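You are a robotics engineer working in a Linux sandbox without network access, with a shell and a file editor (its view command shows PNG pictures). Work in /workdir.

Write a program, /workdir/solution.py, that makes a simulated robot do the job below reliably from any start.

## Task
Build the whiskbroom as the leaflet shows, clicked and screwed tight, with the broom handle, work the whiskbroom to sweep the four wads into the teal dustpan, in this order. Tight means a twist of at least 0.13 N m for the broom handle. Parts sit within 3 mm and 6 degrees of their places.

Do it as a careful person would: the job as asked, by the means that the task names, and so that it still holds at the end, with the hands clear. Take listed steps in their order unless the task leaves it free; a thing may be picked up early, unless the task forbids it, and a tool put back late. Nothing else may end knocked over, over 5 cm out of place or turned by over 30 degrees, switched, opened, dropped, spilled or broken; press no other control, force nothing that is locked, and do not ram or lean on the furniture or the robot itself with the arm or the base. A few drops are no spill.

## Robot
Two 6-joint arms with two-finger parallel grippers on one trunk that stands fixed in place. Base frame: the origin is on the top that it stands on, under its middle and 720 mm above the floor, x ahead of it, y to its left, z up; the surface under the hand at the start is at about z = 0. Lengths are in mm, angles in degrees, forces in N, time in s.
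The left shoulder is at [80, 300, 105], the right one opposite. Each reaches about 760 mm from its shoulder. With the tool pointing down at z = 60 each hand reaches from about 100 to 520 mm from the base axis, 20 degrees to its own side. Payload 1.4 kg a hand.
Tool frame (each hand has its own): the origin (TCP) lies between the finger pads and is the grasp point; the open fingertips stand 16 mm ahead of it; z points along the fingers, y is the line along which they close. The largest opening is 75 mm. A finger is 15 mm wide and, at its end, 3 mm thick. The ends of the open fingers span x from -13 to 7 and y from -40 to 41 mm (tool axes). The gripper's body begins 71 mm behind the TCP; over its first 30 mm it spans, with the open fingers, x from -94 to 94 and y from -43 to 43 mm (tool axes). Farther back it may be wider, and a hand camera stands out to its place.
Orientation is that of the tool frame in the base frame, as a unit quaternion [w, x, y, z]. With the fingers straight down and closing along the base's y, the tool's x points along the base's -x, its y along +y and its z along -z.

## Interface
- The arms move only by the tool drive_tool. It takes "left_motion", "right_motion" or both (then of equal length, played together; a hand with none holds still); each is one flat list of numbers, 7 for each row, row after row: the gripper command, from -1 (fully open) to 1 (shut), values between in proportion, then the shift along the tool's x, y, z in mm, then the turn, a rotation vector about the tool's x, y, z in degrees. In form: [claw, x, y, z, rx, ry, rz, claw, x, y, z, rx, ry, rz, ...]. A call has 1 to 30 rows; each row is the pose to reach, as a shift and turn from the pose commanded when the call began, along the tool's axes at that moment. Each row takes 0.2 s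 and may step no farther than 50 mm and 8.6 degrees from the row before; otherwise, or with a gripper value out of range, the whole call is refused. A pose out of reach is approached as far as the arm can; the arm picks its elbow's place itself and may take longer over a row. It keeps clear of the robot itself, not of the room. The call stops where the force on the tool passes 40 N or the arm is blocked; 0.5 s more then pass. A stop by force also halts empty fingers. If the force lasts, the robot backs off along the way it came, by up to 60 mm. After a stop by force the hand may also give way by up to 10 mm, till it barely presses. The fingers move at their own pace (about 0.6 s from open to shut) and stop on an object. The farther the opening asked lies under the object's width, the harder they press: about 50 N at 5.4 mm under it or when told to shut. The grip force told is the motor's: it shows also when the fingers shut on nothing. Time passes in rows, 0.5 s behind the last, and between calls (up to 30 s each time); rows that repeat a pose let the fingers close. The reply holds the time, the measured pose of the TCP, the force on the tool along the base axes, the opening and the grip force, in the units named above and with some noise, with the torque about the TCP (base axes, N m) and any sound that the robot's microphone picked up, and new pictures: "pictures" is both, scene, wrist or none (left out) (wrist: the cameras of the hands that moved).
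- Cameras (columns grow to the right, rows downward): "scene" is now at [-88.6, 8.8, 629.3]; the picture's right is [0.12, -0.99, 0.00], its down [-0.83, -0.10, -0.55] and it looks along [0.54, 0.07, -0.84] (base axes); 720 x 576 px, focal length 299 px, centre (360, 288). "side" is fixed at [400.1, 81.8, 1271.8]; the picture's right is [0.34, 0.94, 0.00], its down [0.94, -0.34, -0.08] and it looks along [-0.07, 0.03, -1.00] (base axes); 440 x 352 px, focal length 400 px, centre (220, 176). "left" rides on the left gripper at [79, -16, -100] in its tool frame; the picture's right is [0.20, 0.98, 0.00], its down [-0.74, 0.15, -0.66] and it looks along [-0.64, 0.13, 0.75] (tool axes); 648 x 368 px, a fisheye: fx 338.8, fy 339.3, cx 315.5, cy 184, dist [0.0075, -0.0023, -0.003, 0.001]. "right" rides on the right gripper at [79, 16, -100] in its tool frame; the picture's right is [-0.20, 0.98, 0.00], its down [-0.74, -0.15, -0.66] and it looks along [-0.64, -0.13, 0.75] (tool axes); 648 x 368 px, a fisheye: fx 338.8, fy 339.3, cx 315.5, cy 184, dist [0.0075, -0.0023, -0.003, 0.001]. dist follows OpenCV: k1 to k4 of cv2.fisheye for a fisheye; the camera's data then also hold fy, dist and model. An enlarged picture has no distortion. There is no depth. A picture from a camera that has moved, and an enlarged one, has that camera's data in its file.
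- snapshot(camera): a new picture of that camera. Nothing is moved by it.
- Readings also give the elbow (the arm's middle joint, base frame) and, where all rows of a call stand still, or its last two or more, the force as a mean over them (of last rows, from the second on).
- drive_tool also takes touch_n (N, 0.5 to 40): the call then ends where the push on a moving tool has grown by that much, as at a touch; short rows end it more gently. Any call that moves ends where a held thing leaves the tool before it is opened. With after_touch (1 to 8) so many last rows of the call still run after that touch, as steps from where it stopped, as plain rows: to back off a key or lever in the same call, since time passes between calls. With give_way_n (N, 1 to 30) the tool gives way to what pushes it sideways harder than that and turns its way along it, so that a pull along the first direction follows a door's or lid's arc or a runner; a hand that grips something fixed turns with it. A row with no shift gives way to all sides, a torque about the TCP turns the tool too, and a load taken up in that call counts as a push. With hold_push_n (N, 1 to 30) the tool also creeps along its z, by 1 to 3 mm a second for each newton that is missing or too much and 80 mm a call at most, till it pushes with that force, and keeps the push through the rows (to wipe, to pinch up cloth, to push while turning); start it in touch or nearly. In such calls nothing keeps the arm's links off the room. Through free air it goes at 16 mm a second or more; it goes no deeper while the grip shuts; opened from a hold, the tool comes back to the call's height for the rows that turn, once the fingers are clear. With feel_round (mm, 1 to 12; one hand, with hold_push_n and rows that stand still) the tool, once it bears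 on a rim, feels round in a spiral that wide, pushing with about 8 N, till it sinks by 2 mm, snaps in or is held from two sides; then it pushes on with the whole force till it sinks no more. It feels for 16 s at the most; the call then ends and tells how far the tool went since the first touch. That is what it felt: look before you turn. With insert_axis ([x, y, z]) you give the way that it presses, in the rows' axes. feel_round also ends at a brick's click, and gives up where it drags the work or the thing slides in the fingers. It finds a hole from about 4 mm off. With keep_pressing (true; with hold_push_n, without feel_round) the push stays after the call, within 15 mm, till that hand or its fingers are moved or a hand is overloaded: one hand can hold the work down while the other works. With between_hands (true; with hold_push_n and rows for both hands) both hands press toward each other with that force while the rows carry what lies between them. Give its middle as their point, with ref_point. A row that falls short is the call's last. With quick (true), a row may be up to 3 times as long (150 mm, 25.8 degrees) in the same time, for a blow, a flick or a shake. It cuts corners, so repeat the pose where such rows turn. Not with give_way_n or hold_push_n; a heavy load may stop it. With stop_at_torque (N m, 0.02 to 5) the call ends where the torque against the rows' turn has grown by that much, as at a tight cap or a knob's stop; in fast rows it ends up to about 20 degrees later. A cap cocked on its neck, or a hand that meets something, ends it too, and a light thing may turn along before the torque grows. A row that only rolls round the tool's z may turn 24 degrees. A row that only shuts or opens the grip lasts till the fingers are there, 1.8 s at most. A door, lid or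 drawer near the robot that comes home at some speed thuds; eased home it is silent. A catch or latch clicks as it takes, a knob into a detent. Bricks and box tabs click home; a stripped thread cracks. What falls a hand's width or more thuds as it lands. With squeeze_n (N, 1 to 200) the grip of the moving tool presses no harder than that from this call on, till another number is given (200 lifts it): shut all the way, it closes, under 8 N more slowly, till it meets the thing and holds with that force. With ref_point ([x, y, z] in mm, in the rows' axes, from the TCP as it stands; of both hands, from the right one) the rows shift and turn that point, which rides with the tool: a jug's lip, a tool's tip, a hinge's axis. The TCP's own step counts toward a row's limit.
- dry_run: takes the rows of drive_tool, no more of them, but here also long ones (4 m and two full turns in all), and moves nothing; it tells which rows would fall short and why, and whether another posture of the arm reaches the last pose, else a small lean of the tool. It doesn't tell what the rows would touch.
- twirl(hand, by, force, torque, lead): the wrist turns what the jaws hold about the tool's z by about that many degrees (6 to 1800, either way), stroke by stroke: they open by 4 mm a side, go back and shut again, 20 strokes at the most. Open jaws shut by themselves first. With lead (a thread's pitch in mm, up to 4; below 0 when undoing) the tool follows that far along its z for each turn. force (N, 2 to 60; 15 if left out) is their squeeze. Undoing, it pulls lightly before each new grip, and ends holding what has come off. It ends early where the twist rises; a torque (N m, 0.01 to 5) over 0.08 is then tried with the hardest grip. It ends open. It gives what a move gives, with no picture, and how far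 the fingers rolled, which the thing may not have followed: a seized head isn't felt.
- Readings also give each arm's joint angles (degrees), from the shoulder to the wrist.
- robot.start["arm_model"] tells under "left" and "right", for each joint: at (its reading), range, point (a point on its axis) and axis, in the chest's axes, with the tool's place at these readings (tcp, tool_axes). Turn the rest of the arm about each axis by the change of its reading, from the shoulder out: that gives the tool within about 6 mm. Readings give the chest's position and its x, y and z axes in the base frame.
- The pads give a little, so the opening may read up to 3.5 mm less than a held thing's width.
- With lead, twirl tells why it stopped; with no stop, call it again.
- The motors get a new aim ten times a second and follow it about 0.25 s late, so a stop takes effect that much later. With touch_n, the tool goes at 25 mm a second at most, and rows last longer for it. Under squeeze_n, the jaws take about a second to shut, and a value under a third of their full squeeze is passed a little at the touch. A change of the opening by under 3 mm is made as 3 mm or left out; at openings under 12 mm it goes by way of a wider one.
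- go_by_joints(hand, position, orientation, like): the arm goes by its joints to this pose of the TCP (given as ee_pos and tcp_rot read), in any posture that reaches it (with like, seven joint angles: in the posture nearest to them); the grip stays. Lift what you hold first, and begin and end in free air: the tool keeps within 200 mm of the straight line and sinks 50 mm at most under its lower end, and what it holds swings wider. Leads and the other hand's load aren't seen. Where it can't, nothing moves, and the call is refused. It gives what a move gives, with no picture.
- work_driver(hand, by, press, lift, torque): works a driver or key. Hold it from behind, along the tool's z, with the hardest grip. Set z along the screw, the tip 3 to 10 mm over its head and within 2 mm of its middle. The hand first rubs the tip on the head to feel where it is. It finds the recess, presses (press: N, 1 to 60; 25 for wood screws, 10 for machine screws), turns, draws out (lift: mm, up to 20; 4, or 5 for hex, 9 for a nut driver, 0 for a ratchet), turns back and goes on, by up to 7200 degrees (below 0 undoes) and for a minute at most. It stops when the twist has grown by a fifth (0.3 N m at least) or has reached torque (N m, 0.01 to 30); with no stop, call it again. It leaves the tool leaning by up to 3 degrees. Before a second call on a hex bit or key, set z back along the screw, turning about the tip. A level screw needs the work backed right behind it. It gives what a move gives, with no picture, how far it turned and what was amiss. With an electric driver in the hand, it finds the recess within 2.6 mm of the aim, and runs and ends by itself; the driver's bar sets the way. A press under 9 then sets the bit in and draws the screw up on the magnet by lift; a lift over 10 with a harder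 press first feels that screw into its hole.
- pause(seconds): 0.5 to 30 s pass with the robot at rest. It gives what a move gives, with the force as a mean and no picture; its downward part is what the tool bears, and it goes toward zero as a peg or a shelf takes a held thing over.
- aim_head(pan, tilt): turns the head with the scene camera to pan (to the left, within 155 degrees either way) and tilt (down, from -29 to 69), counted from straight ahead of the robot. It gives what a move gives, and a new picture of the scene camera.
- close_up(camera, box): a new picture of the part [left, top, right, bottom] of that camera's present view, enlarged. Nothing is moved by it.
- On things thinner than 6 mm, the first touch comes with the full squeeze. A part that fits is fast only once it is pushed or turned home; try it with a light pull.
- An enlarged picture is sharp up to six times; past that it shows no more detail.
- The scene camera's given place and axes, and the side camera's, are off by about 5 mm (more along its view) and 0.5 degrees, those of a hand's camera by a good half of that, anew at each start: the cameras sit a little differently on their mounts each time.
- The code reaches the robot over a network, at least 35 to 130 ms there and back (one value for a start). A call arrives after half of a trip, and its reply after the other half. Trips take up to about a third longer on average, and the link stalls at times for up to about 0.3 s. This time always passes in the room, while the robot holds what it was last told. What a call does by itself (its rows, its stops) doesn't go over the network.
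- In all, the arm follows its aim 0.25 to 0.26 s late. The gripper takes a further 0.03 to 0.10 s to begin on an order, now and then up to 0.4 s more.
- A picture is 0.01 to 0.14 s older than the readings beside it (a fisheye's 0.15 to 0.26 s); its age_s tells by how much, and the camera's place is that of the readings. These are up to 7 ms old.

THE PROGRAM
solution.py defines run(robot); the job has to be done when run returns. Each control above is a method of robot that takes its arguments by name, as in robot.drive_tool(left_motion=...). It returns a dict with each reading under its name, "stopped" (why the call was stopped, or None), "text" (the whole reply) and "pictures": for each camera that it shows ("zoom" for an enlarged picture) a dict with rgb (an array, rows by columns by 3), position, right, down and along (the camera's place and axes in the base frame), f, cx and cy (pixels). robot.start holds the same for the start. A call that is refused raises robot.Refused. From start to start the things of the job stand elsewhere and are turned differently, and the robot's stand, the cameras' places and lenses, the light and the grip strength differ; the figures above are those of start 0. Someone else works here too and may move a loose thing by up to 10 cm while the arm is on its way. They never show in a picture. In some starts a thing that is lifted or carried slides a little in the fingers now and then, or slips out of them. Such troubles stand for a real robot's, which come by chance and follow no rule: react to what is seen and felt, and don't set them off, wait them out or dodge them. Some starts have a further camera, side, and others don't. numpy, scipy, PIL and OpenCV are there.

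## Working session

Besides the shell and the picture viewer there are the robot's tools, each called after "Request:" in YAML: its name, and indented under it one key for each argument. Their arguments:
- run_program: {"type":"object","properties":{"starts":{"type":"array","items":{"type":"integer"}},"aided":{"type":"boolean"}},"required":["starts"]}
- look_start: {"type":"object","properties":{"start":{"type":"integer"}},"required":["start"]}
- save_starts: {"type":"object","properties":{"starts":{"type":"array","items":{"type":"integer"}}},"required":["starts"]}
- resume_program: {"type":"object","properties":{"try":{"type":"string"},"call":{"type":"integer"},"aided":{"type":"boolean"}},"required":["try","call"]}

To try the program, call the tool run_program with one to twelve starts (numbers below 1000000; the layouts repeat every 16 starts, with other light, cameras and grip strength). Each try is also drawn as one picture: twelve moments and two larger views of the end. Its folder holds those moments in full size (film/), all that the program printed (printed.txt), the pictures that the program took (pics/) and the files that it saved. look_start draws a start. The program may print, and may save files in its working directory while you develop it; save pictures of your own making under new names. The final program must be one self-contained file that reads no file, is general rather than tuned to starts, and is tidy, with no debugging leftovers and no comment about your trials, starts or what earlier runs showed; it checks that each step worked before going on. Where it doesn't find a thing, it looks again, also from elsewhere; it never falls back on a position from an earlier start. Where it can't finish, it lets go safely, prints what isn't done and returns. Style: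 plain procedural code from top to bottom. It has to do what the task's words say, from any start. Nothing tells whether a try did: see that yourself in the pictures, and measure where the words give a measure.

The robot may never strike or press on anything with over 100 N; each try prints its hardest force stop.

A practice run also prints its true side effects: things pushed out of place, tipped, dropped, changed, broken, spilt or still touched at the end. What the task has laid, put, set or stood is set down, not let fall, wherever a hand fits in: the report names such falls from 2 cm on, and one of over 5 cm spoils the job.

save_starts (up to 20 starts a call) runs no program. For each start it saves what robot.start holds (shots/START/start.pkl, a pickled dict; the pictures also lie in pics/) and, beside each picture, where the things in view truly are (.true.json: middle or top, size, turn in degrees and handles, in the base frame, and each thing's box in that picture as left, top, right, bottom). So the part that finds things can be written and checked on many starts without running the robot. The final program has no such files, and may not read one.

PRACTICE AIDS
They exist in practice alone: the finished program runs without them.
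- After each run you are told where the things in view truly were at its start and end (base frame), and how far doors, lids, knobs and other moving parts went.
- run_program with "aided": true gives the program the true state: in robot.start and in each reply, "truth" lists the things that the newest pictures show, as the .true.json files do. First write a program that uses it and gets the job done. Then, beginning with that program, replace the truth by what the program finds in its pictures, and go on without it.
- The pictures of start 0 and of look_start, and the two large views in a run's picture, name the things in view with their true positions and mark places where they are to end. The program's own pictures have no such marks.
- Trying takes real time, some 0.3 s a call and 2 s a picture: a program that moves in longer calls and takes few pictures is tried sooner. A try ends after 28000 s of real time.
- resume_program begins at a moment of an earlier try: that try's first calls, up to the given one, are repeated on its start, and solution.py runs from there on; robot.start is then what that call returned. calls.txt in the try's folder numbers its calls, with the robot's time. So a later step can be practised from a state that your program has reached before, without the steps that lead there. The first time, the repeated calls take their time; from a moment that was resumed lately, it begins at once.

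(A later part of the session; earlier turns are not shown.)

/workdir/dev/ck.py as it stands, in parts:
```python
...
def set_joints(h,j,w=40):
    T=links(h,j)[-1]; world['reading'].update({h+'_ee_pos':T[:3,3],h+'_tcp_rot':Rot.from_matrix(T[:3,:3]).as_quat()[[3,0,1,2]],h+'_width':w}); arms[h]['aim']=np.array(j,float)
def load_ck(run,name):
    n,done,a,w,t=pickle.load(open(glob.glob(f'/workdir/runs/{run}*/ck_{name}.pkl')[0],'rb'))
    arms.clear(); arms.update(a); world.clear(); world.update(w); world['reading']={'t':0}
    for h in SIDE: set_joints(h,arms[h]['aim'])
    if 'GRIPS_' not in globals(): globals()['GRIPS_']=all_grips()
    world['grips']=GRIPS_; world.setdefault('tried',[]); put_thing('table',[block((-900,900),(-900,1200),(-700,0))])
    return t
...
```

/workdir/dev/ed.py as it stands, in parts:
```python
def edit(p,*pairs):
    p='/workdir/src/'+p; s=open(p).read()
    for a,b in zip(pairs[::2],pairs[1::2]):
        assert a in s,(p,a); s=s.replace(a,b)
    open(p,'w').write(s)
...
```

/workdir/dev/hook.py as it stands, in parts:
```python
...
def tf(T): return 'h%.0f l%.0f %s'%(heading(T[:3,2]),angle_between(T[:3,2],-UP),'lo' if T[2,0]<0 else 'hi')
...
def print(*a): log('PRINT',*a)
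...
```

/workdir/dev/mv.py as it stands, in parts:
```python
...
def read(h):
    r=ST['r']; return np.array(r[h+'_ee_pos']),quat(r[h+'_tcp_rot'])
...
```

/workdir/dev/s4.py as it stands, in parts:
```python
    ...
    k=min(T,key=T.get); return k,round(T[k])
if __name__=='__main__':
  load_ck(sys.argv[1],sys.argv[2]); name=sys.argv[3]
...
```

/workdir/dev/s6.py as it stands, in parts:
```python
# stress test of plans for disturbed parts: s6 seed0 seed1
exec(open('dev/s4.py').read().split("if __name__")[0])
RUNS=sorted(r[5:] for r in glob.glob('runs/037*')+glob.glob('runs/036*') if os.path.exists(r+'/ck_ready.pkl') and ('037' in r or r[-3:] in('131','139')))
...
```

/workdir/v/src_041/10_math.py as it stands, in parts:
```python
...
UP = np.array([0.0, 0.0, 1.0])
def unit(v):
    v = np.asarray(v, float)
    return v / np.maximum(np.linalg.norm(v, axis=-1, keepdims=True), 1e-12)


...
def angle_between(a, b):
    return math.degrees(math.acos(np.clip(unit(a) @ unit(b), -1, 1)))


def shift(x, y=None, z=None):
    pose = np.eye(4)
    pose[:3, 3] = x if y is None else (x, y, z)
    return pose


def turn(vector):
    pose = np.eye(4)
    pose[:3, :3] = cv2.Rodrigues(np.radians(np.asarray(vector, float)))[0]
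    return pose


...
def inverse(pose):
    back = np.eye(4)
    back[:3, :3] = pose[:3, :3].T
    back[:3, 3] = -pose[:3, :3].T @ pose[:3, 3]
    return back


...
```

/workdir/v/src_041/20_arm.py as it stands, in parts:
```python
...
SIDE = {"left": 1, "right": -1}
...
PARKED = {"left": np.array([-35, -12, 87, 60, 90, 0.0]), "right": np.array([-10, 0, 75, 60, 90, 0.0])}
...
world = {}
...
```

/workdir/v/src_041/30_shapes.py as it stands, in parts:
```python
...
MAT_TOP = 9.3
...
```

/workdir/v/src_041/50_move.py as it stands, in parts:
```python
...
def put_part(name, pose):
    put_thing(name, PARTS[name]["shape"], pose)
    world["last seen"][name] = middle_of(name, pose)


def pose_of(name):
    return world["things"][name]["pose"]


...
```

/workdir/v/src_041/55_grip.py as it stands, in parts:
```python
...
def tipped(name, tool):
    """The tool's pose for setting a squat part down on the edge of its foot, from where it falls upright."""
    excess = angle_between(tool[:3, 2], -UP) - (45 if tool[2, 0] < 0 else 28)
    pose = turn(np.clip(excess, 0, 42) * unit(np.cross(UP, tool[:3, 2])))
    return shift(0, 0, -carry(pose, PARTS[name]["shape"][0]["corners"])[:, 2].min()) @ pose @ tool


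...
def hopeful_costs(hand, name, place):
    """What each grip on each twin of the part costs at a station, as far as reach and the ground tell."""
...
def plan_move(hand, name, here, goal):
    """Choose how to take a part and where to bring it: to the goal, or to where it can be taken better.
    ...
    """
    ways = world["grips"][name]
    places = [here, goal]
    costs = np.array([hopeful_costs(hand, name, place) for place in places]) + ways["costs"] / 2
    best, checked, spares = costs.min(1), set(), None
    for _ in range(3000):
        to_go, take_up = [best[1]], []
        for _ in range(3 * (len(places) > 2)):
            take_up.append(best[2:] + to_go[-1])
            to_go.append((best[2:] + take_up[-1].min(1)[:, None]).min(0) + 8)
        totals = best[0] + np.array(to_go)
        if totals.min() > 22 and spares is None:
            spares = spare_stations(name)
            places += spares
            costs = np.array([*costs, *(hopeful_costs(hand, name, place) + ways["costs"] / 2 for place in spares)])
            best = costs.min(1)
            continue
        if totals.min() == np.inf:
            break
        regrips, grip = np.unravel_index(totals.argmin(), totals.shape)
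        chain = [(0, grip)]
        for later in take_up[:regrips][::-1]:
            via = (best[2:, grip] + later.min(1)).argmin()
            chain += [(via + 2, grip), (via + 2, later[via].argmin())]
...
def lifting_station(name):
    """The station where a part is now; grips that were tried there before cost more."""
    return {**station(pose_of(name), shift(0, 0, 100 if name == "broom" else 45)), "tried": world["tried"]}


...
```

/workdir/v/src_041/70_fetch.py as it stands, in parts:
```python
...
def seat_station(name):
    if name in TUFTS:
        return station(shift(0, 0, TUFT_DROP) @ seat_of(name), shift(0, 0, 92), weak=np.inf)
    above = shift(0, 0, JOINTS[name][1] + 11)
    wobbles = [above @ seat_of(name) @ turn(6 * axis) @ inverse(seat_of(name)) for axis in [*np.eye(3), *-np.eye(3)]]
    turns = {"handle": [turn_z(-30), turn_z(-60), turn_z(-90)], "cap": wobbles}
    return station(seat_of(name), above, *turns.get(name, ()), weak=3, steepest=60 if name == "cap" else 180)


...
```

```bash
cd /workdir && cat dev/hook.py | head -120; awk -F'[][ ]' '$2>=570 && $2<=690' runs/041_start197/log.txt | grep -v "fix\|settle" | cut -c1-200 | head -80
```

```text
import pickle, time, traceback, resource
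_LOG=open('log.txt','w',buffering=1); VIEWS=[]; NCALL=[0]; TRUTH={}; SEEN=set(); FORCES=[]
np.set_printoptions(precision=2,suppress=True,linewidth=170)
import builtins; _print=builtins.print
def log(*a): _print(f"[{NCALL[0]} t={world['reading']['t']:.0f} cpu={time.process_time():.0f}]",*a,file=_LOG)
_take=take_picture
def take_picture(*a,**k):
    v=_take(*a,**k); VIEWS.append(v); v['n']=NCALL[0]
    v['jpg']=cv2.imencode('.jpg',v['rgb'],[1,97,cv2.IMWRITE_JPEG_SAMPLING_FACTOR,cv2.IMWRITE_JPEG_SAMPLING_FACTOR_444])[1]
    if len(VIEWS)>16 and not any(VIEWS[-17] is s for s in world.get('survey',[])):
        for key in('log','rgb','tones','warmth'): VIEWS[-17].pop(key,None)
    v['things']={k:t['pose'] for k,t in world['things'].items()}; v['calibration']=arms[v['hand']]['calibration'].copy(); return v
_call=call
def call(control,**k):
    NCALL[0]+=1
    r=_call(control,**k)
    for t in r.get('truth') or []: TRUTH[t['name']+(str(round(t['centre'][0]/60))+str(round(t['centre'][1]/30)) if 'tuft' in t['name'] else '')]=t
    for key in r:
        if key not in SEEN and not SEEN.add(key) and key not in world['robot'].start and 'times; it has' not in key and 'joints allow' not in key and 'mean force' not in key and key not in('truth',): log('KEY',key,str(r[key])[:300])
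    for line in r.get('text','').split('\n'):
        if control!='close_up' and not line.startswith(('t:','left_','right_','chest','head','left ','right ','heard','stop')) and line.strip() and line[:25] not in SEEN:
            log('TEXT',line[:200])
            if 'sound' not in line and 'click' not in line: SEEN.add(line[:25])
    if control=='drive_tool':
        for h in SIDE:
            if h+'_motion' in k: FORCES.append((h,NCALL[0],arms[h]['aim'].copy(),k[h+'_motion'][-7:],read_joints(h),r[h+'_force'],r[h+'_moment'],r.get('stopped')))
    if r.get('heard'): log('HEARD',r['heard'])
    if r.get('stopped'): log('STOP',r['stopped'][:110],[read_joints(h).round() for h in SIDE if h+'_motion' in k])
    return r
def dump():
    out=[{k:x for k,x in v.items() if k not in('log','rgb','tones','warmth')} for v in VIEWS]
    pickle.dump({'views':out,'forces':FORCES,'truth':TRUTH,'last':{k:v for k,v in world['reading'].items() if k!='pictures'},'arms':arms,'world':{k:v for k,v in world.items() if k not in('robot','reading','grips','survey')},'start':{k:v for k,v in world['robot'].start.items() if k!='pictures'}},open('data.pkl','wb'))
DONE=[]
def checkpoint(name):
    DONE.append(name); call('pause',seconds=0.5)
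    pickle.dump((NCALL[0],DONE,arms,{k:v for k,v in world.items() if k not in('robot','reading','grips','survey')},TRUTH),open(f'ck_{name.replace(" ","")}.pkl','wb')); log('CHECKPOINT',name,resource.getrusage(0).ru_maxrss//1024,'MB',time.strftime('%H:%M'))
def todo(name): return name not in DONE
def run(robot):
    if RESUME:
        import base64,zlib
        NCALL[0],done,a,w,t=pickle.loads(zlib.decompress(base64.b64decode(RESUME))); DONE.extend(done); arms.update(a); world.update(w); TRUTH.update(t)
        for h in SIDE: arms[h].setdefault('troubles',0); arms[h].setdefault('lag',np.zeros(6)); arms[h].setdefault('pull',np.zeros(6))
        world.setdefault('put on',None); world.setdefault('tried',[]); world.setdefault('last seen',{}); world.setdefault('searches',0); world.setdefault('in holder',set())
        world.update(heard='',robot=robot,reading=robot.start,grips=all_grips())
    try: experiment(robot)
    except Exception: log(traceback.format_exc()); _print('ERROR')
    dump()
def true_at(name):
    b=TRUTH['bristle bar']; return carry(inverse(shift(*b['centre'][:2],0)@turn_z(b['yaw']+90)),TRUTH[name]['centre'])

def traced(f,show=lambda r:r):
    def g(*a,**k):
        r=f(*a,**k); log(f.__name__,*[x for x in a if isinstance(x,str)],show(r)); return r
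    g.__name__=f.__name__
    return g
def tf(T): return 'h%.0f l%.0f %s'%(heading(T[:3,2]),angle_between(T[:3,2],-UP),'lo' if T[2,0]<0 else 'hi')
plan_move=traced(plan_move,lambda r:(tf(r[0]),r[1],r[2][:3,3].round(),r[3]))
best_pose=traced(best_pose,lambda r:(r[0][:3,3].round(1),'tilt',round(angle_between(r[0][:3,2],UP)),'yaw',round(heading(r[0][:3,0])),round(r[1],2)))
_ch=check_hold
def check_hold(hand,views):
    a=held_pose(hand); r=_ch(hand,views)
    for v in views: v['held']=held(hand)
    log('check_hold',change_between(a,held_pose(hand)).round(1),'at',held_pose(hand)[:3,3].round(1),'share %.2f'%r,[round(float(v.get('share',-1)),2) for v in views]); return r
_st=settle
def settle(hand,start,goal,point,within,**k):
    n=NCALL[0]; r=_st(hand,start,goal,point,within,**k); log('settle',NCALL[0]-n,(carry(tool_now(hand),point)-carry(goal,point)).round(1),change_between(goal,tool_now(hand))[3:].round(1)); return r
take=traced(take,lambda r:[opening(h) for h in SIDE])
def F(h): return np.array(world['reading'][h+'_force'])
def M(h): return np.array(world['reading'][h+'_moment'])
def text(): return world['reading']['text']

def tr(name):
    t=TRUTH[name]; return true_at(name).round(1),'yaw',t['yaw']-TRUTH['bristle bar']['yaw'],'tilt',t['tilt'],'bar',TRUTH['bristle bar']['centre'],TRUTH['bristle bar']['tilt']

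def print(*a): log('PRINT',*a)
FULL={'shoulder':'broom shoulder','sleeve':'grip sleeve','collar':'broom collar','cap':'hanging cap','handle':'broom handle'}
height_seen=traced(height_seen,lambda r:(r if r is None else round(r,1),M('right')[2]))
search=traced(search,lambda r:'')
set_down=traced(set_down,lambda r:'')
[573 t=1090 cpu=117] check_hold [ 0.1  0.1 -0.   0.1 -0.1  0. ] at [ -0.4   0.3 285.4] share 0.77 [0.89, 0.77]
[576 t=1100 cpu=117] push right False
[579 t=1103 cpu=117] height_seen left sleeve (np.float64(228.1), np.float64(0.06))
[579 t=1103 cpu=117] TRUTH sleeve (array([  1.,   0., 251.]), 'yaw', 108.0, 'tilt', 0, 'bar', [415.0, 40.0, 95.0], 0)
[580 t=1104 cpu=117] CHECKPOINT sleeve 420 MB 05:35
[581 t=1107 cpu=119] plan_move right cap ('h23 l12 lo', np.int64(25), array([-125.,  -40.,    9.]), np.False_)
[590 t=1131 cpu=129] best_pose cap (array([-184.1, -233. ,    9.3]), 'tilt', 0, 'yaw', -21, np.float64(0.87))
[590 t=1131 cpu=131] plan_move right cap ('h19 l12 lo', np.int64(25), array([-125.,  -40.,    9.]), np.False_)
[597 t=1152 cpu=131] take right cap [0.0, 23.8]
[601 t=1158 cpu=132] check_hold [ 2.2  2.  -1.9  0.1 -0.2  0.3] at [-123.2  -40.9   27.9] share 0.87 [-1.0]
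[605 t=1165 cpu=132] set_down right 
[614 t=1180 cpu=141] best_pose cap (array([-127.1,  -44.1,    9.3]), 'tilt', 0, 'yaw', 9, np.float64(0.87))
[614 t=1180 cpu=143] plan_move right cap ('h39 l12 lo', np.int64(25), array([-125.,  -40.,    9.]), np.False_)
[623 t=1202 cpu=143] take right cap [0.0, 23.7]
[627 t=1207 cpu=144] check_hold [ 2.1  1.2 -2.7 -0.1 -0.1  0.3] at [-121.9  -39.9   28. ] share 0.85 [-1.0]
[631 t=1213 cpu=144] set_down right 
[640 t=1226 cpu=153] best_pose cap (array([-127.4,  -43.3,    9.3]), 'tilt', 0, 'yaw', -170, np.float64(0.84))
[640 t=1226 cpu=155] plan_move right cap ('h70 l12 lo', np.int64(25), array([-125.,  -40.,    9.]), np.False_)
[649 t=1248 cpu=155] take right cap [0.0, 23.7]
[653 t=1253 cpu=156] check_hold [ 1.1  2.  -2.5  0.3  0.1  0.5] at [-123.8  -40.5   26.7] share 0.90 [-1.0]
[657 t=1260 cpu=156] set_down right 
[665 t=1271 cpu=165] best_pose cap (array([-126.4,  -44.2,    9.3]), 'tilt', 0, 'yaw', -170, np.float64(0.87))
[665 t=1271 cpu=167] plan_move right cap ('h10 l9 lo', np.int64(25), array([-125.,  -40.,    9.]), np.False_)
[672 t=1292 cpu=167] take right cap [0.0, 23.9]
[676 t=1297 cpu=168] check_hold [ 1.7 -0.1 -1.4  0.1 -1.2  0. ] at [-123.   -39.7   28.8] share 0.90 [-1.0]
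[680 t=1303 cpu=168] set_down right 
[680 t=1303 cpu=168] PRINT the cap could not be taken the right way
[681 t=1304 cpu=168] get_clear left None
[682 t=1306 cpu=168] get_clear right None
[683 t=1310 cpu=170] plan_move right cap ('h-68 l0 lo', np.int64(25), array([-125.,  -40.,    9.]), np.False_)
```

```bash
cd /workdir && cat dev/ed.py; cat > /tmp/e.py <<'EOF'
exec(open('dev/ed.py').read())
edit('55_grip.py','''            take_up.append(best[2:] + to_go[-1])
''','''            take_up.append(np.where(at_rest, best[2:] + to_go[-1], np.inf))
''','''            places += spares
''','''            places += spares
            at_rest = np.array([np.isclose(ways[place["tools"]], ways["tools"]).all((1, 2)) for place in spares])
''')
EOF
python /tmp/e.py
cat > dev/u1.py <<'EOF'
import sys; A=sys.argv
exec(open('dev/s4.py').read().split("if __name__")[0])
name='cap'
for run in A[1:]:
    load_ck(run,'sleeve'); world['tried']=[]
    for h in SIDE: set_joints(h,PARKED[h],40)
    here,goal=lifting_station(name),seat_station(name); ways=world['grips'][name]
    a=hopeful_costs('right',name,here).min(0); b=hopeful_costs('right',name,goal).min(0); g=(a+b+ways['costs']).argmin()
    out=[]
    for step in range(4):
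        tool,w,pose,at,c=plan_move('right',name,lifting_station(name),goal); out.append('%s -> tilt %.0f %s cost %.1f'%(tf(tool),angle_between(pose[:3,2],UP),at,c))
        if at: out.append('goal tool '+tf(pose@inverse(pose_of(name))@tool)); break
        if angle_between(pose[:3,2],UP)<50:
            ax=np.cross(pose[:3,2],UP); pose=shift(*pose[:2,3],MAT_TOP)@turn(unit(ax)*angle_between(pose[:3,2],UP))@shift(-pose[:3,3])@pose
        put_part(name,pose)
    print(run,'direct %.1f+%.1f'%(a[g],b[g]),out,flush=True)
EOF
(timeout 280 python dev/u1.py 041_start197 041_start201 041_start203 041_start211 &  timeout 280 python dev/u1.py 041_start215 041_start217 041_start218 041_start220; wait)
```

```text
def edit(p,*pairs):
    p='/workdir/src/'+p; s=open(p).read()
    for a,b in zip(pairs[::2],pairs[1::2]):
        assert a in s,(p,a); s=s.replace(a,b)
    open(p,'w').write(s)
def between(p,a,b,new):
    p='/workdir/src/'+p; s=open(p).read(); i=s.index(a); j=s.index(b,i) if b else len(s); open(p,'w').write(s[:i]+new+s[j:])
041_start215 direct 6.7+8.6 ['h-28 l44 lo -> tilt 0 True cost 17.4', 'goal tool h0 l69 lo']
041_start197 direct inf+inf ['h-17 l39 hi -> tilt 90 False cost 31.6', 'h-30 l21 hi -> tilt 0 True cost 13.2', 'goal tool h-0 l69 lo']
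041_start217 direct 5.1+14.7 ['h7 l11 lo -> tilt 0 True cost 26.8', 'goal tool h20 l99 lo']
041_start201 direct 4.4+12.6 ['h26 l15 lo -> tilt 90 False cost 23.4', 'h-21 l30 hi -> tilt 0 True cost 6.9', 'goal tool h40 l60 lo']
041_start218 direct inf+inf ['h9 l48 lo -> tilt 90 False cost 33.0', 'h-21 l26 hi -> tilt 0 True cost 14.0', 'goal tool h10 l66 lo']
041_start203 direct 8.3+3.5 ['h-9 l55 lo -> tilt 0 True cost 14.5', 'goal tool h50 l54 lo']
041_start220 direct 4.2+3.8 ['h-1 l48 lo -> tilt 0 True cost 9.5', 'goal tool h50 l48 lo']
041_start211 direct 3.9+14.6 ['h81 l31 lo -> tilt 90 False cost 25.5', 'h-21 l30 hi -> tilt 0 True cost 7.0', 'goal tool h40 l60 lo']
```

```bash
cd /workdir && for s in 197 201 217 218; do echo == $s; awk '/CHECKPOINT sleeve/{f=1} /CHECKPOINT cap/{f=0} f' runs/041_start$s/log.txt | grep "plan_move\|best_pose\|push\|HEARD\|PRINT\|TRUTH" | tail -7 | cut -c1-160; done; for r in runs/038* runs/040* runs/041_start2{03,11,15,20}; do echo $r $(awk '/CHECKPOINT sleeve/{f=1} /CHECKPOINT cap/{f=0} f' $r/log.txt | grep "plan_move" | tail -n +2 | sed "s/.*cap ('\([^']*\)'.*np.\([TF]\).*/\1 \2;/" | head -6) ; done
```

```text
== 197
[885 t=1726 cpu=269] PRINT the cap could not be taken the right way
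[889 t=1737 cpu=270] plan_move left cap ('h-30 l51 lo', np.int64(25), array([  0.,   0., 275.]), np.True_)
[898 t=1751 cpu=277] best_pose cap (array([-126.2,   46.5,    9.3]), 'tilt', 0, 'yaw', -171, np.float64(0.83))
[898 t=1751 cpu=278] plan_move left cap ('h-31 l51 lo', np.int64(25), array([  0.,   0., 275.]), np.True_)
[926 t=1802 cpu=281] HEARD snap
[926 t=1802 cpu=281] push left True
[928 t=1805 cpu=281] TRUTH cap (array([  1.,   0., 288.]), 'yaw', 180.0, 'tilt', 0, 'bar', [416.0, 40.0, 95.0], 0)
== 201
[835 t=1722 cpu=288] PRINT the cap could not be taken the right way
[838 t=1730 cpu=289] plan_move left cap ('h-20 l51 lo', np.int64(25), array([  0.,   0., 275.]), np.True_)
[846 t=1745 cpu=295] best_pose cap (array([-128.1,   45.2,    9.3]), 'tilt', 0, 'yaw', 20, np.float64(0.87))
[846 t=1745 cpu=295] plan_move left cap ('h-20 l51 lo', np.int64(25), array([ -0.,   0., 275.]), np.True_)
[877 t=1802 cpu=301] HEARD snap
[877 t=1802 cpu=301] push left True
[879 t=1805 cpu=301] TRUTH cap (array([  0.,   0., 288.]), 'yaw', 181.0, 'tilt', 0, 'bar', [415.0, 40.0, 95.0], 0)
== 217
[665 t=1372 cpu=209] PRINT the cap could not be taken the right way
[668 t=1380 cpu=210] plan_move left cap ('h-20 l51 lo', np.int64(25), array([  0.,   0., 275.]), np.True_)
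[676 t=1394 cpu=218] best_pose cap (array([-128.4,   46.5,    9.3]), 'tilt', 0, 'yaw', -160, np.float64(0.87))
[676 t=1394 cpu=218] plan_move left cap ('h-20 l51 lo', np.int64(25), array([ -0.,   0., 275.]), np.True_)
[701 t=1443 cpu=222] HEARD snap
[701 t=1443 cpu=222] push left True
[703 t=1446 cpu=222] TRUTH cap (array([  0.,   0., 288.]), 'yaw', 0.0, 'tilt', 0, 'bar', [415.0, 40.0, 95.0], 0)
== 218
[893 t=1758 cpu=299] PRINT the cap could not be taken the right way
[896 t=1765 cpu=300] plan_move left cap ('h-30 l48 lo', np.int64(25), array([ -0.,   0., 275.]), np.True_)
[904 t=1780 cpu=308] best_pose cap (array([-127.3,   45.8,    9.3]), 'tilt', 0, 'yaw', 8, np.float64(0.88))
[904 t=1780 cpu=308] plan_move left cap ('h-32 l48 lo', np.int64(25), array([ -0.,   0., 275.]), np.True_)
[949 t=1863 cpu=314] HEARD snap
[949 t=1863 cpu=314] push left True
[951 t=1866 cpu=314] TRUTH cap (array([  0.,   1., 288.]), 'yaw', 180.0, 'tilt', 0, 'bar', [408.0, 57.0, 95.0], 0)
runs/038_start178 h66 l48 lo T;
runs/038_start180 h-69 l33 lo F; h70 l57 lo T;
runs/038_start182 h-10 l48 lo T;
runs/038_start184 h-29 l39 lo F; h60 l60 lo T;
runs/038_start186 h35 l36 lo F; h91 l57 lo T;
runs/038_start188 h2 l48 lo T; h22 l48 lo T; h7 l48 lo T; h8 l48 lo T; h-12 l45 lo T; h11 l48 lo T;
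runs/038_start190 h-82 l30 lo F; h60 l57 lo T;
runs/038_start191 h-44 l0 lo F; h39 l51 lo T;
runs/040_start192 h27 l6 lo F; h50 l51 lo T;
runs/040_start193 h-21 l0 lo F; h39 l51 lo T;
runs/040_start195 h111 l23 hi T;
runs/040_start197
runs/040_start199 h-75 l38 lo T;
runs/040_start201 h-3 l12 lo T; h-180 l3 hi T; h-176 l8 hi T; h-176 l8 hi T; h11 l49 lo F; h-44 l49 hi T;
runs/040_start203
runs/040_start205 h65 l0 lo F; h40 l51 lo T;
runs/041_start203 h90 l28 hi F; h41 l54 lo T;
runs/041_start211 h104 l22 hi T;
runs/041_start215 h-56 l29 lo T;
runs/041_start220 h5 l48 lo T;
```

```bash
cd /workdir && cat src/50_move.py
```

```text
# ---------------------------------------------------------------- keeping clear


def put_thing(name, shape, pose=np.eye(4)):
    """Note where a thing stands, so that the arms keep clear of it."""
    world["things"][name] = {"shape": shape, "pose": pose, "planes": placed_planes(shape, pose)}


def put_part(name, pose):
    put_thing(name, PARTS[name]["shape"], pose)
    world["last seen"][name] = middle_of(name, pose)


def pose_of(name):
    return world["things"][name]["pose"]


def all_solids(but=()):
    return [planes for name, thing in world["things"].items() if name not in but for planes in thing["planes"]]


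def skin(shape, spacing):
    """Points along all edges of a shape and across its faces."""
    points = []
    for body in shape:
        corners = body["corners"]
        for a, b, c in corners[ConvexHull(corners).simplices]:
            n = int(max(length(b - a), length(c - a), length(c - b)) / spacing * 1.5) + 1
            points += [a + ((b - a) * i + (c - a) * j) / n for i in range(n + 1) for j in range(n + 1 - i)]
    points = np.array(points)
    return np.vstack([body["corners"] for body in shape]
                     + [points[np.unique(np.floor(points / spacing), axis=0, return_index=True)[1]]])


def balls(points, radius):
    return np.c_[points, np.full(len(points), radius)]


FINGER_SKIN = skin(finger_shape(0, 1), 9)
HAND_BALLS = np.vstack([balls([(x, y, -77) for x in (-79, -55, -30, -8) for y in (-32, -11, 11, 32)], 14),
                        balls([(-72, 0, -95)], 22), balls([(-44, 0, z) for z in (-105, -125, -145, -170)], 32)])
LINK_BALLS = ((0, balls([(0, 0, z) for z in (-80, -40, 0)], 55)),
              (1, balls([(0, 0, z) for z in range(0, 265, 44)], 48)),
              (2, np.vstack([balls([(-60, 0, z) for z in range(35, 246, 35)], 45), balls([(-35, 0, -5)], 70)])),
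              (3, balls([(0, 0, 37)], 42)))


def robot_balls(hand, joints, width):
    """Balls that fill the arm, the gripper and what it holds; those of the arm's foot come first."""
    arm = arms[hand]
    poses = true_links(hand, joints)
    finger = FINGER_SKIN + (0, width / 2, 0)
    camera = carry(arm["mount"], (0, 0, -10))
    on_tool = np.vstack([balls([camera], 21), balls(np.linspace(camera, (-44, 0, -113), 7)[1:5], 11), HAND_BALLS,
                         balls(finger, 0), balls(finger * (1, -1, 1), 0), arm["load"]])
    return np.vstack([np.c_[carry(poses[link], group[:, :3]), group[:, 3]]
                      for link, group in LINK_BALLS + ((6, on_tool),)])


def clearance_test(hand, but=(), width=None):
    """A function that tells how far the arm stays from everything at given joint angles.

    The robot keeps the arm off itself by the joints' readings, so those count as well as the true angles.
    """
    solids = all_solids(but)
    width = opening(hand) if width is None else width
    other = robot_balls(OTHER[hand], read_joints(OTHER[hand]), opening(OTHER[hand]))
    other = np.vstack([other[other[:, 3] > 0], other[other[:, 3] == 0][::12] + (0, 0, 0, 8)])
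    foot, arm_count = 10, sum(len(group) for _, group in LINK_BALLS)

    def gap_between(a, b):
        return (cdist(a[:, :3], b[:, :3]) - a[:, 3:] - b[:, 3]).min()

    def gap_to_itself(own):
        camera = own[arm_count:arm_count + 1]
        return min(gap_between(camera, own[:foot]), gap_between(own[arm_count + 1:], own[:foot]) - 10,
                   gap_between(camera, own[foot:arm_count]) + 15)

    def clearance(joints):
        own = robot_balls(hand, joints, width)
        folded = gap_to_itself(own)
        if folded < 50:
            as_read = robot_balls(hand, joints - arms[hand]["calibration"][OFFSET], width)
            folded = min(folded, gap_to_itself(as_read) - 2)
        return min((gaps(solids, own[foot:, :3]) - own[foot:, 3]).min(), gap_between(own, other) - 35,
                   gap_between(own[:arm_count], other[:arm_count]) - 58, wrist_reach(joints) - 55, folded)

    return clearance


# ---------------------------------------------------------------- moving

SHAKE = np.array([1, -0.8, -0.9, -1.8, 2, 2])
MOST_LEAD = np.array([0.7, 1.1, 1.2, 1.9, 1.6, 1.5])
CARRYING_SPEED = 0.6


def play(hand, aims, **options):
    """Send joint aims as rows, with more rows put in where a step would be too long."""
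    arm = arms[hand]
    aims = [aim for a, b in zip([arm["aim"]] + aims, aims) for aim in np.linspace(a, b, int(stride(hand, a, b) / 1.06) + 2)[1:]]
    for first in range(0, len(aims), 30):
        back = inverse(links(hand, arm["aim"])[-1])
        rows = []
        for aim in aims[first:first + 30]:
            step = back @ links(hand, aim)[-1]
            rows += [arm["claw"], *step[:3, 3], *turn_vector(step)]
            note_aim(hand, aim)
        reply = call("drive_tool", **{hand + "_motion": [float(x) for x in rows]}, pictures="none", **options)
        why = reply["stopped"] or next((key for key in reply if "out of reach" in key), None)
        if why:
            arm["aim"], arm["astray"] = read_joints(hand), True
            raise Trouble(f"the {hand} arm did not get through: {why}")


def anchor(hand):
    """After a stop, make the robot's aim agree again with the one that rows are counted from."""
    arm = arms[hand]
    if arm.pop("astray", False):
        pose = links(hand, arm["aim"])[-1]
        vector = np.radians(turn_vector(pose))
        call("go_by_joints", hand=hand, position=pose[:3, 3].tolist(), like=list(world["reading"][hand + "_joint angles"]),
             orientation=[math.cos(length(vector) / 2), *(unit(vector) * math.sin(length(vector) / 2)).tolist()])


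def stride(hand, a, b):
    """How many rows at full speed lie between two sets of joint angles."""
    change = change_between(links(hand, a)[-1], links(hand, b)[-1])
    return max(length(change[:3]) / 44, length(change[3:]) / 7.6, np.abs(a - b).max() / 9)


def timed(hand, corners, speed, clearance=None):
    """Joint aims, one for each row, that ease along a path at a share of the full speed.

    The wrist trails the other joints, so the arm slows down where it passes close to things.
    """
    fine = [corners[0]]
    for a, b in zip(corners, corners[1:]):
        fine += list(np.linspace(a, b, int(np.abs(a - b).max() / 3) + 2)[1:])
    rooms = np.array([clearance(joints) if clearance else np.inf for joints in fine])
    speeds = np.clip((minimum_filter1d(rooms, 3) - 5) / 32, 0.22, speed)
    way = np.cumsum([0] + [(stride(hand, a, b) + 1e-9) / share for a, b, share in zip(fine, fine[1:], speeds)])
    for count in range(1, 1000):
        steps = np.minimum(1, 0.4 * np.minimum(np.arange(count) + 1, count - np.arange(count) - 0.3))
        if steps.sum() >= way[-1]:
            break
    marks = np.cumsum(steps) / steps.sum() * way[-1]
    return list(np.array([np.interp(marks, way, column) for column in np.array(fine).T]).T)


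def find_path(hand, goal, margin):
    """Corners of a path to the goal's joint angles that keeps a margin except near its ends, or None."""
    clearance = clearance_test(hand)
    ends = (read_joints(hand), goal)
    end_gaps = [clearance(end) - 1.5 for end in ends]

    def is_clear(a, b):
        way, part = max(length((b - a) * JOINT_LEVER), 1), 0.0
        while True:
            joints = a + (b - a) * min(part, 1)
            gap = clearance(joints)
            if gap < min(margin, *(end_gap + 0.04 * length((joints - end) * JOINT_LEVER)
                                   for end, end_gap in zip(ends, end_gaps))):
                return False
            if part >= 1:
                return True
            part += max(0.8 * gap, 8) / way

    if end_gaps[1] < -2:
        return None
    if is_clear(*ends):
        return list(ends)
    chance = np.random.default_rng(0)
    trees = [[[end]] for end in ends]
    for attempt in range(700):
        tree, other = trees[attempt % 2], trees[1 - attempt % 2]
        path = tree[chance.integers(len(tree))]
        step = chance.normal(size=6) * chance.uniform(1, 12) * (1, 1, 1, 1, 1.5, 2.5)
        via = path[-1] + step + chance.uniform(-12, 0) * np.array([0, 1, 0, chance.uniform(-1, 0.5), 0, 0])
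        via = np.clip(via, JOINT_RANGE[:, 0] + 2.5, JOINT_RANGE[:, 1] - 2.5)
        if joint_room(via) < 2 or not is_clear(path[-1], via):
            continue
        tree.append(path + [via])
        nearest = min(other, key=lambda path: length((path[-1] - via) * JOINT_LEVER))
        for meeting in (nearest, other[chance.integers(len(other))]):
            if is_clear(via, meeting[-1]):
                corners = (tree[-1] + meeting[::-1])[::1 - 2 * (attempt % 2)]
                short = [0]
                while short[-1] < len(corners) - 1:
                    short.append(next(i for i in range(len(corners) - 1, short[-1], -1)
                                      if i == short[-1] + 1 or is_clear(corners[short[-1]], corners[i])))
                return [corners[i] for i in short]
    return None


def travel(hand, goal):
    """Take the arm through free air to the goal's joint angles."""
    corners = find_path(hand, goal, world["margin"]) or find_path(hand, goal, world["margin"] / 3)
    if corners is None:
        raise Trouble(f"the {hand} arm found no clear way")
    arms[hand]["watching"] = False
    speed = CARRYING_SPEED if "held" in arms[hand] else 1.0
    play(hand, timed(hand, [arms[hand]["aim"]] + corners[1:], speed, clearance_test(hand)) + [goal])
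    anchor(hand)


def joints_along(hand, poses):
    joints = [joints_for(hand, pose, spare=0.8) for pose in poses]
    if any(step is None for step in joints):
        raise Trouble(f"the {hand} arm does not reach that far")
    return joints


def aims_along(hand, poses):
    """The joint aims that hold the tool at poses against the weight of what it carries."""
    return np.array([joints - load_torques(hand, links(hand, joints)) / STIFFNESS for joints in joints_along(hand, poses)])


def poses_between(a, b, step):
    change = change_between(a, b)
    count = int(max(length(change[:3]) / step, length(change[3:]) / min(6, step))) + 1
    return [nudged(a, change * (i + 1) / count) for i in range(count)]


def follow(hand, poses, leads=0):
    """Lead the tool through poses, one for each row, pulling each joint ahead by its friction."""
    joints, aims = read_joints(hand), aims_along(hand, poses)
    steps = np.diff(aims, axis=0, prepend=[joints - load_torques(hand, links(hand, joints)) / STIFFNESS])
    play(hand, list(aims + FRICTION_LAG * np.clip(steps / 0.06, -1, 1) + leads))


def glide(hand, goal, step=8.0):
    """Move the tool in a straight line, by about step mm a row."""
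    follow(hand, poses_between(tool_now(hand), goal, step))


def shortfall(hand, pose):
    """By how much each joint falls short of bringing the tool to a pose."""
    return joints_along(hand, [pose])[0] - arms[hand]["calibration"][PLAY] * arm_state(hand)[2] - read_joints(hand)


def come_in(hand, start, goal, lead, shake=0):
    """Go back to a pose and come from there to the goal, with a lead on each joint.

    Friction leaves the same error each time, and more surely so if all joints are
    shaken loose first. Gives the lead that would have made up for the error.
    """
    far, near = aims_along(hand, [start, goal]) + lead
    loose = far + SHAKE
    play(hand, [far] + [loose, loose, far, far] * shake + [(far + near) / 2, near, near])
    return lead + shortfall(hand, goal)


def settle(hand, start, goal, point, within, shake=0, tries=4, lead=None):
    """Come in from where the tool is to a goal, again and again until a point that rides with it is in place.

    Height counts less than the place seen from above. Gives the joints' lead.
    """
    far, near = joints_along(hand, [start, goal])
    if lead is None:
        lead = FRICTION_LAG * np.clip((near - far) / 0.3, -1, 1) + (0 if shake else 0.75 * shortfall(hand, start))
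    for attempt in range(tries):
        better = come_in(hand, start, goal, lead, shake)
        now = tool_now(hand)
        miss = length((carry(now, point) - carry(goal, point)) * (1, 1, 0.5))
        if max(miss, length(change_between(now, goal)[3:]) / 1.3) < within * (1 + attempt / 8) or attempt == tries - 1:
            return lead
        lead = np.clip(lead + (better - lead) * (1 if attempt == 0 else 0.6), -MOST_LEAD, MOST_LEAD)


def set_jaws(hand, width, squeeze=200):
    """Open or shut the fingers with the arm at rest."""
    arms[hand]["claw"] = float(np.clip(1 - width / 37.5, -1, 1))
    play(hand, [arms[hand]["aim"]], squeeze_n=squeeze)


def hold(hand, name, pose):
    """Note that a part, which is now at this pose, rides in the hand."""
    world["things"].pop(name, None)
    in_tool = inverse(tool_now(hand)) @ pose
    arms[hand]["held"] = name, in_tool
    arms[hand]["load"] = balls(carry(in_tool, skin(PARTS[name]["shape"], 9)), 0)


def held_pose(hand):
    return tool_now(hand) @ arms[hand]["held"][1]


def note_release(hand, pose):
    """Note that the held part is no longer in the hand but at a pose."""
    put_part(arms[hand].pop("held")[0], pose)
    arms[hand]["load"] = np.zeros((0, 4))
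    arms[hand].pop("best score", None)


def let_go(hand, width, pose):
    note_release(hand, pose)
    set_jaws(hand, width)


# ---------------------------------------------------------------- looking


def go_to_look(hand, target, radius, distance, toward=None, slack=25.0, but=(), apart=(), sights=()):
    """Bring the hand's camera to a clear view of a ball round the target.

    toward is the wanted direction of the view, apart lists directions to keep away from,
    and sights are points that matter more than the rest.
    """
    arm = arms[hand]
    target = np.asarray(target, float)
    mount = camera_mount(hand, arm["calibration"])
    clearance = clearance_test(hand)
    screens = all_solids(UNSEEN + tuple(but)) + sum(hand_solids(OTHER[hand]).values(), [])
    here = read_joints(hand)
    chance = np.random.default_rng(len(arm["fixes"]))
    probes = target + np.vstack([circle(0.7 * radius, 0, 12), circle(0.35 * radius, 0, 6), (0, 0, 0)])
    probes = np.vstack([probes, *list(sights) * 3])
    sideways = max(0.05, 0.7 - radius / distance)
    options = []
    for attempt in range(2500):
        if len(options) >= 30 or (attempt > 1000 and options):
            break
        wanted = -UP if toward is None else unit(toward)
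        direction = unit(wanted + chance.normal(size=3) * np.radians(slack) * 0.6 * (1 + attempt / 1500))
        far = distance * chance.uniform(0.9, 1.2 + attempt / 2500)
        in_camera = unit([chance.uniform(-sideways, sideways), chance.uniform(-0.5, -0.2), 1])
        camera = frame(target - far * direction, direction, chance.normal(size=3)) @ inverse(frame((0, 0, 0), in_camera, (1, 0, 0)))
        joints = joints_for(hand, camera @ inverse(mount), spare=3)
        if joints is None or any(angle_between(direction, other) < 30 for other in apart):
            continue
        if clearance(joints) < world["margin"] + 3:
            continue
        fingers = placed_planes(gripper_shape(opening(hand)), camera @ inverse(mount))
        covered = hidden(screens + fingers, camera[:3, 3], probes).mean()
        options.append((angle_between(direction, wanted) / slack + 3 * far / distance + 8 * covered
                        + np.abs(joints - here).max() / 90, attempt, joints))
    for _, _, joints in sorted(options)[:4]:
        if find_path(hand, joints, world["margin"]) is not None:
            travel(hand, joints)
            return rest(hand)
    raise NoView(f"the {hand} camera found no place to look from")


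def rest(hand):
    """Wait until the arm has stopped swinging."""
    for _ in range(3):
        before = read_pose(hand)
        call("pause", seconds=0.5)
        if length(change_between(before, read_pose(hand)) * (1, 1, 1, 3, 3, 3)) < 0.8:
            break
```

```bash
cd /workdir && cat > /tmp/e.py <<'EOF'
exec(open('dev/ed.py').read())
edit('70_fetch.py','turn(6 * axis)','turn(3 * axis)')
EOF
python /tmp/e.py; (timeout 500 python dev/u1.py 041_start197 041_start201 041_start203 041_start211 040_start192 040_start193 040_start195 040_start199 040_start205 &  timeout 500 python dev/u1.py 041_start215 041_start217 041_start218 041_start220 038_start178 038_start180 038_start184 038_start186 038_start190 038_start191; wait)
```

```text
041_start215 direct 6.3+7.0 ['h-27 l41 lo -> tilt 0 True cost 15.3', 'goal tool h0 l66 lo']
041_start197 direct 13.7+3.1 ['h-17 l39 hi -> tilt 90 False cost 30.1', 'h-30 l24 hi -> tilt 0 True cost 11.7', 'goal tool h-0 l66 lo']
041_start217 direct 5.1+14.7 ['h7 l11 lo -> tilt 0 True cost 26.7', 'goal tool h20 l99 lo']
041_start201 direct 4.4+12.6 ['h26 l15 lo -> tilt 90 False cost 23.2', 'h-21 l30 hi -> tilt 0 True cost 6.7', 'goal tool h40 l60 lo']
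041_start203 direct 4.7+4.5 ['h-9 l52 lo -> tilt 0 True cost 11.7', 'goal tool h50 l51 lo']
041_start218 direct inf+inf ['h9 l48 lo -> tilt 90 False cost 32.0', 'h-19 l29 hi -> tilt 0 True cost 12.9', 'goal tool h10 l63 lo']
041_start220 direct 4.2+2.1 ['h-1 l48 lo -> tilt 0 True cost 7.8', 'goal tool h50 l48 lo']
038_start178 direct 4.5+3.2 ['h61 l48 lo -> tilt 0 True cost 11.2', 'goal tool h30 l48 lo']
038_start180 direct inf+inf ['h-79 l36 hi -> tilt 90 False cost 29.5', 'h-21 l30 hi -> tilt 0 True cost 7.4', 'goal tool h40 l60 lo']
041_start211 direct 3.9+14.6 ['h81 l31 lo -> tilt 90 False cost 25.3', 'h-21 l30 hi -> tilt 0 True cost 6.7', 'goal tool h40 l60 lo']
038_start184 direct inf+inf ['h-36 l36 hi -> tilt 90 False cost 29.1', 'h-21 l30 hi -> tilt 0 True cost 7.2', 'goal tool h40 l60 lo']
040_start192 direct 5.8+2.3 ['h154 l36 hi -> tilt 90 False cost 38.6', 'h-17 l31 hi -> tilt 0 True cost 11.5', 'goal tool h10 l60 lo']
038_start186 direct 9.6+3.7 ['h8 l49 lo -> tilt 90 False cost 35.5', 'h0 l24 hi -> tilt 0 True cost 12.8', 'goal tool h-0 l66 lo']
040_start193 direct inf+inf ['h163 l36 hi -> tilt 90 False cost 35.5', 'h0 l27 hi -> tilt 0 True cost 10.0', 'goal tool h90 l63 lo']
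040_start195 direct 5.3+14.3 ['h92 l22 lo -> tilt 90 False cost 24.3', 'h111 l30 hi -> tilt 0 True cost 7.4', 'goal tool h50 l60 lo']
040_start199 direct inf+inf ['h102 l20 hi -> tilt 90 False cost 26.8', 'h103 l31 hi -> tilt 0 True cost 11.5', 'goal tool h10 l60 lo']
040_start205 direct inf+inf ['h28 l48 lo -> tilt 90 False cost 31.9', 'h0 l30 hi -> tilt 0 True cost 10.4', 'goal tool h-0 l60 lo']Traceback (most recent call last):
  File "/workdir/dev/u1.py", line 11, in <module>
    tool,w,pose,at,c=plan_move('right',name,lifting_station(name),goal); out.append('%s -> tilt %.0f %s cost %.1f'%(tf(tool),angle_between(pose[:3,2],UP),at,c))
                     ~~~~~~~~~^^^^^^^^^^^^^^^^^^^^^^^^^^^^^^^^^^^^^^^^^
  File "/workdir/src/55_grip.py", line 174, in plan_move
    raise Trouble(f"the {hand} hand found no way to take the {name}")
Trouble: the right hand found no way to take the cap
```

```bash
cd /workdir && awk '/CHECKPOINT sleeve/{f=1} /CHECKPOINT broom/{f=0} f' runs/041_start211/log.txt | grep -v "settle" | cut -c1-190 | head -70
```

```text
[550 t=1043 cpu=104] CHECKPOINT sleeve 423 MB 05:33
[551 t=1046 cpu=107] plan_move right cap ('h81 l31 lo', np.int64(25), array([-119.,  -43.,   22.]), np.False_)
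[560 t=1067 cpu=115] best_pose cap (array([-151.9, -319. ,   17.1]), 'tilt', 124, 'yaw', 137, np.float64(0.69))
[560 t=1067 cpu=117] plan_move right cap ('h104 l22 hi', np.int64(25), array([  0.,   0., 275.]), np.True_)
[569 t=1092 cpu=118] take right cap [0.0, 23.2]
[579 t=1113 cpu=121] check_hold [ 0.5 -0.3 -1.6  0.5 -1.3  0.4] at [  2.2   0.1 296.3] share 0.77 [0.7, 0.66]
[585 t=1123 cpu=121] check_hold [-0.8  0.1 -0.6 -0.   1.   0.2] at [  0.2  -0.  285.6] share 0.76 [0.76, 0.75]
[588 t=1129 cpu=121] push right False
[589 t=1132 cpu=121] push right False
[590 t=1135 cpu=121] push right False
[590 t=1135 cpu=121] PRINT the cap did not click
[591 t=1136 cpu=121] get_clear left None
[593 t=1140 cpu=122] get_clear right None
[602 t=1155 cpu=123] check_hold [ 0.6 -0.2  0.5  0.  -0.4 -0.1] at [  1.2   0.1 295.1] share 0.76 [0.62, 0.76]
[609 t=1165 cpu=125] check_hold [-1.6 -0.1 -1.2 -0.5  1.8  0.1] at [ -1.7   0.1 282.7] share 0.73 [0.8, 0.85]
[615 t=1176 cpu=126] check_hold [ 0.2  0.  -0.4  0.3 -1.9  0.1] at [  1.6  -0.7 285.1] share 0.69 [0.85, 0.81]
[620 t=1184 cpu=128] check_hold [-0.  -0.   0.3 -0.7  3.8 -0. ] at [  0.6  -0.  286.4] share 0.64 [0.79, 0.84]
[623 t=1192 cpu=128] HEARD snap
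[623 t=1192 cpu=128] push right True
[625 t=1194 cpu=128] TRUTH cap (array([  0.,   0., 288.]), 'yaw', -9.0, 'tilt', 0, 'bar', [432.0, 39.0, 95.0], 0)
[626 t=1195 cpu=128] CHECKPOINT cap 430 MB 05:37
[638 t=1213 cpu=131] best_pose dustpan (array([117. , 511.1,   0.1]), 'tilt', 0, 'yaw', 98, np.float64(0.62))
[638 t=1213 cpu=131] survey_wads left (True, [array([1., 2.]), array([-2.,  1.]), array([-0.,  1.]), array([1., 3.]), array([-1.,  1.])], (array([-75.+205.j, -79.+279.j,  11.+166.j,  -7.+267
[638 t=1213 cpu=131] plan_move left dustpan ('h-31 l38 lo', np.int64(26), array([136., 443.,  -0.]), np.True_)
[647 t=1225 cpu=134] best_pose dustpan (array([115.5, 511.9,   0.1]), 'tilt', 0, 'yaw', 98, np.float64(0.67))
[647 t=1225 cpu=134] plan_move left dustpan ('h-31 l38 lo', np.int64(26), array([136., 443.,   0.]), np.True_)
[654 t=1238 cpu=134] take left dustpan [29.4, 38.4]
[659 t=1250 cpu=135] check_hold [-4.4  4.5 -7.4 -0.2 -1.5  0.4] at [124.5 460.   24.3] share 0.50 [-1.0]
[663 t=1260 cpu=136] set_down left 
[663 t=1260 cpu=136] move_dustpan None
[673 t=1273 cpu=137] survey_wads left (True, [array([1., 1.]), array([-2.,  1.]), array([-1.,  0.]), array([3., 2.]), array([0., 8.])], (array([199.+41.j, 271.+56.j, 171.-49.j, 271.-17.j]), 
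[673 t=1273 cpu=137] plan_move left broom ('h10 l66 lo', np.int64(21), array([ 10., 480.,  70.]), np.True_)
[675 t=1282 cpu=138] KEY the left forearm leant on something, up to 7 N 
[675 t=1282 cpu=138] TEXT the left forearm leant on something, up to 7 N
[678 t=1286 cpu=138] PRINT the broom is not where it was seen
[679 t=1288 cpu=138] get_clear left None
[680 t=1289 cpu=138] get_clear right None
[690 t=1305 cpu=141] survey_wads left (True, [array([3., 1.]), array([-2.,  1.]), array([2., 1.]), array([4., 2.]), array([ 1., -0.])], (array([199.+49.j, 271.+64.j, 172.-40.j, 271. -8.j]), 
[699 t=1317 cpu=145] best_pose broom (array([-63.7,  -6.2,  53. ]), 'tilt', 49, 'yaw', -31, np.float64(0.22))
[699 t=1317 cpu=145] PRINT the broom is not where it was seen
[700 t=1321 cpu=145] get_clear left None
[701 t=1323 cpu=146] get_clear right None
[715 t=1346 cpu=152] best_pose broom (array([-75.1,   4.2,  81.1]), 'tilt', 50, 'yaw', 13, np.float64(0.28))
[715 t=1346 cpu=157] best_pose broom (array([-78.6,   6.7,  89.4]), 'tilt', 81, 'yaw', 4, np.float64(0.4))
[715 t=1346 cpu=160] best_pose broom (array([ -5.1, -78.5,  30.8]), 'tilt', 92, 'yaw', 70, np.float64(0.4))
[715 t=1346 cpu=165] best_pose broom (array([  7.2,  49.5, 116.6]), 'tilt', 110, 'yaw', -153, np.float64(0.38))
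[718 t=1382 cpu=165] HEARD thud
[731 t=1394 cpu=170] best_pose broom (array([-43.2,   6.7,  28.9]), 'tilt', 55, 'yaw', -161, np.float64(0.16))
[731 t=1394 cpu=173] best_pose broom (array([-110.1,   73.7,   36.2]), 'tilt', 115, 'yaw', 170, np.float64(0.13))
[731 t=1394 cpu=177] best_pose broom (array([-56.1, -22.9,  27.8]), 'tilt', 91, 'yaw', -174, np.float64(0.36))
[731 t=1394 cpu=180] best_pose broom (array([-29.8,  33. ,  24.8]), 'tilt', 90, 'yaw', 180, np.float64(0.72))
[731 t=1394 cpu=180] search broom 
[741 t=1424 cpu=181] survey_wads left (True, [array([1., 1.]), array([-3.,  1.]), array([-1., -0.]), array([3., 1.]), array([-1., -1.])], (array([199.+49.j, 271.+65.j, 171.-40.j, 271.-10.j])
[749 t=1435 cpu=185] best_pose broom (array([-30.9,  31.5,  26.5]), 'tilt', 91, 'yaw', 1, np.float64(0.76))
[749 t=1435 cpu=185] plan_move left broom ('h5 l19 hi', np.int64(21), array([ 10., 480.,  70.]), np.True_)
[757 t=1452 cpu=185] take left broom [19.9, 38.4]
```

```bash
cd /workdir && cat > /tmp/e.py <<'EOF'
exec(open('dev/ed.py').read())
edit('55_grip.py','''    excess = angle_between(tool[:3, 2], -UP) - (45 if tool[2, 0] < 0 else 28)
    pose = turn(np.clip(excess, 0, 42) * unit(np.cross(UP, tool[:3, 2])))
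''','''    excess = angle_between(tool[:3, 2], -UP) - (45 if tool[2, 0] < 0 else 28)
    pose = turn(min(excess, 42) * (excess > 10) * unit(np.cross(UP, tool[:3, 2])))
''')
EOF
python /tmp/e.py; (timeout 500 python dev/u1.py 041_start197 041_start201 041_start203 041_start211 040_start192 040_start193 040_start195 040_start199 040_start205 &  timeout 500 python dev/u1.py 041_start215 041_start217 041_start218 041_start220 038_start178 038_start180 038_start184 038_start186 038_start190 038_start191; wait) 2>&1 | sort
```

```text
038_start178 direct 4.5+3.2 ['h61 l48 lo -> tilt 0 True cost 11.2', 'goal tool h30 l48 lo']
038_start180 direct inf+inf ['h-79 l36 hi -> tilt 90 False cost 29.5', 'h-21 l30 hi -> tilt 0 True cost 7.4', 'goal tool h40 l60 lo']
038_start184 direct inf+inf ['h-36 l36 hi -> tilt 90 False cost 29.1', 'h-21 l30 hi -> tilt 0 True cost 7.2', 'goal tool h40 l60 lo']
038_start186 direct 9.6+3.7 ['h8 l49 lo -> tilt 90 False cost 35.5', 'h0 l24 hi -> tilt 0 True cost 12.8', 'goal tool h-0 l66 lo']
038_start190 direct inf+inf ['h-117 l0 hi -> tilt 0 False cost 36.7', 'h40 l51 lo -> tilt 90 False cost 25.7', 'h-21 l30 hi -> tilt 0 True cost 6.7', 'goal tool h40 l60 lo']
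038_start191 direct inf+inf ['h45 l0 hi -> tilt 0 False cost 19.6', 'h40 l51 lo -> tilt 0 True cost 8.8', 'goal tool h40 l51 lo']
040_start192 direct 5.8+2.3 ['h24 l6 lo -> tilt 0 False cost 18.3', 'h50 l51 lo -> tilt 0 True cost 7.4', 'goal tool h50 l51 lo']
040_start193 direct inf+inf ['h78 l0 lo -> tilt 0 False cost 18.1', 'h40 l51 lo -> tilt 0 True cost 7.2', 'goal tool h40 l51 lo']
040_start195 direct 5.3+14.3 ['h92 l22 lo -> tilt 90 False cost 24.3', 'h111 l30 hi -> tilt 0 True cost 7.4', 'goal tool h50 l60 lo']
040_start199 direct inf+inf ['h10 l8 hi -> tilt 0 False cost 25.2', 'h40 l51 lo -> tilt 0 True cost 11.2', 'goal tool h40 l51 lo']
040_start205 direct inf+inf ['h18 l0 lo -> tilt 0 False cost 19.0', 'h40 l51 lo -> tilt 0 True cost 8.2', 'goal tool h40 l51 lo']
041_start197 direct 13.7+3.1 ['h23 l12 lo -> tilt 0 False cost 24.7', 'h40 l54 lo -> tilt 0 True cost 13.5', 'goal tool h40 l54 lo']
041_start201 direct 4.4+12.6 ['h26 l15 lo -> tilt 90 False cost 23.2', 'h-21 l30 hi -> tilt 0 True cost 6.7', 'goal tool h40 l60 lo']
041_start203 direct 4.7+4.5 ['h-9 l52 lo -> tilt 0 True cost 11.7', 'goal tool h50 l51 lo']
041_start211 direct 3.9+14.6 ['h81 l31 lo -> tilt 90 False cost 25.3', 'h-21 l30 hi -> tilt 0 True cost 6.7', 'goal tool h40 l60 lo']
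041_start215 direct 6.3+7.0 ['h-27 l41 lo -> tilt 0 True cost 15.3', 'goal tool h0 l66 lo']
041_start217 direct 5.1+14.7 ['h7 l11 lo -> tilt 0 True cost 26.7', 'goal tool h20 l99 lo']
041_start218 direct inf+inf ['h-9 l0 lo -> tilt 0 False cost 25.6', 'h40 l54 lo -> tilt 0 True cost 14.6', 'goal tool h50 l54 lo']
041_start220 direct 4.2+2.1 ['h-1 l48 lo -> tilt 0 True cost 7.8', 'goal tool h50 l48 lo']
```

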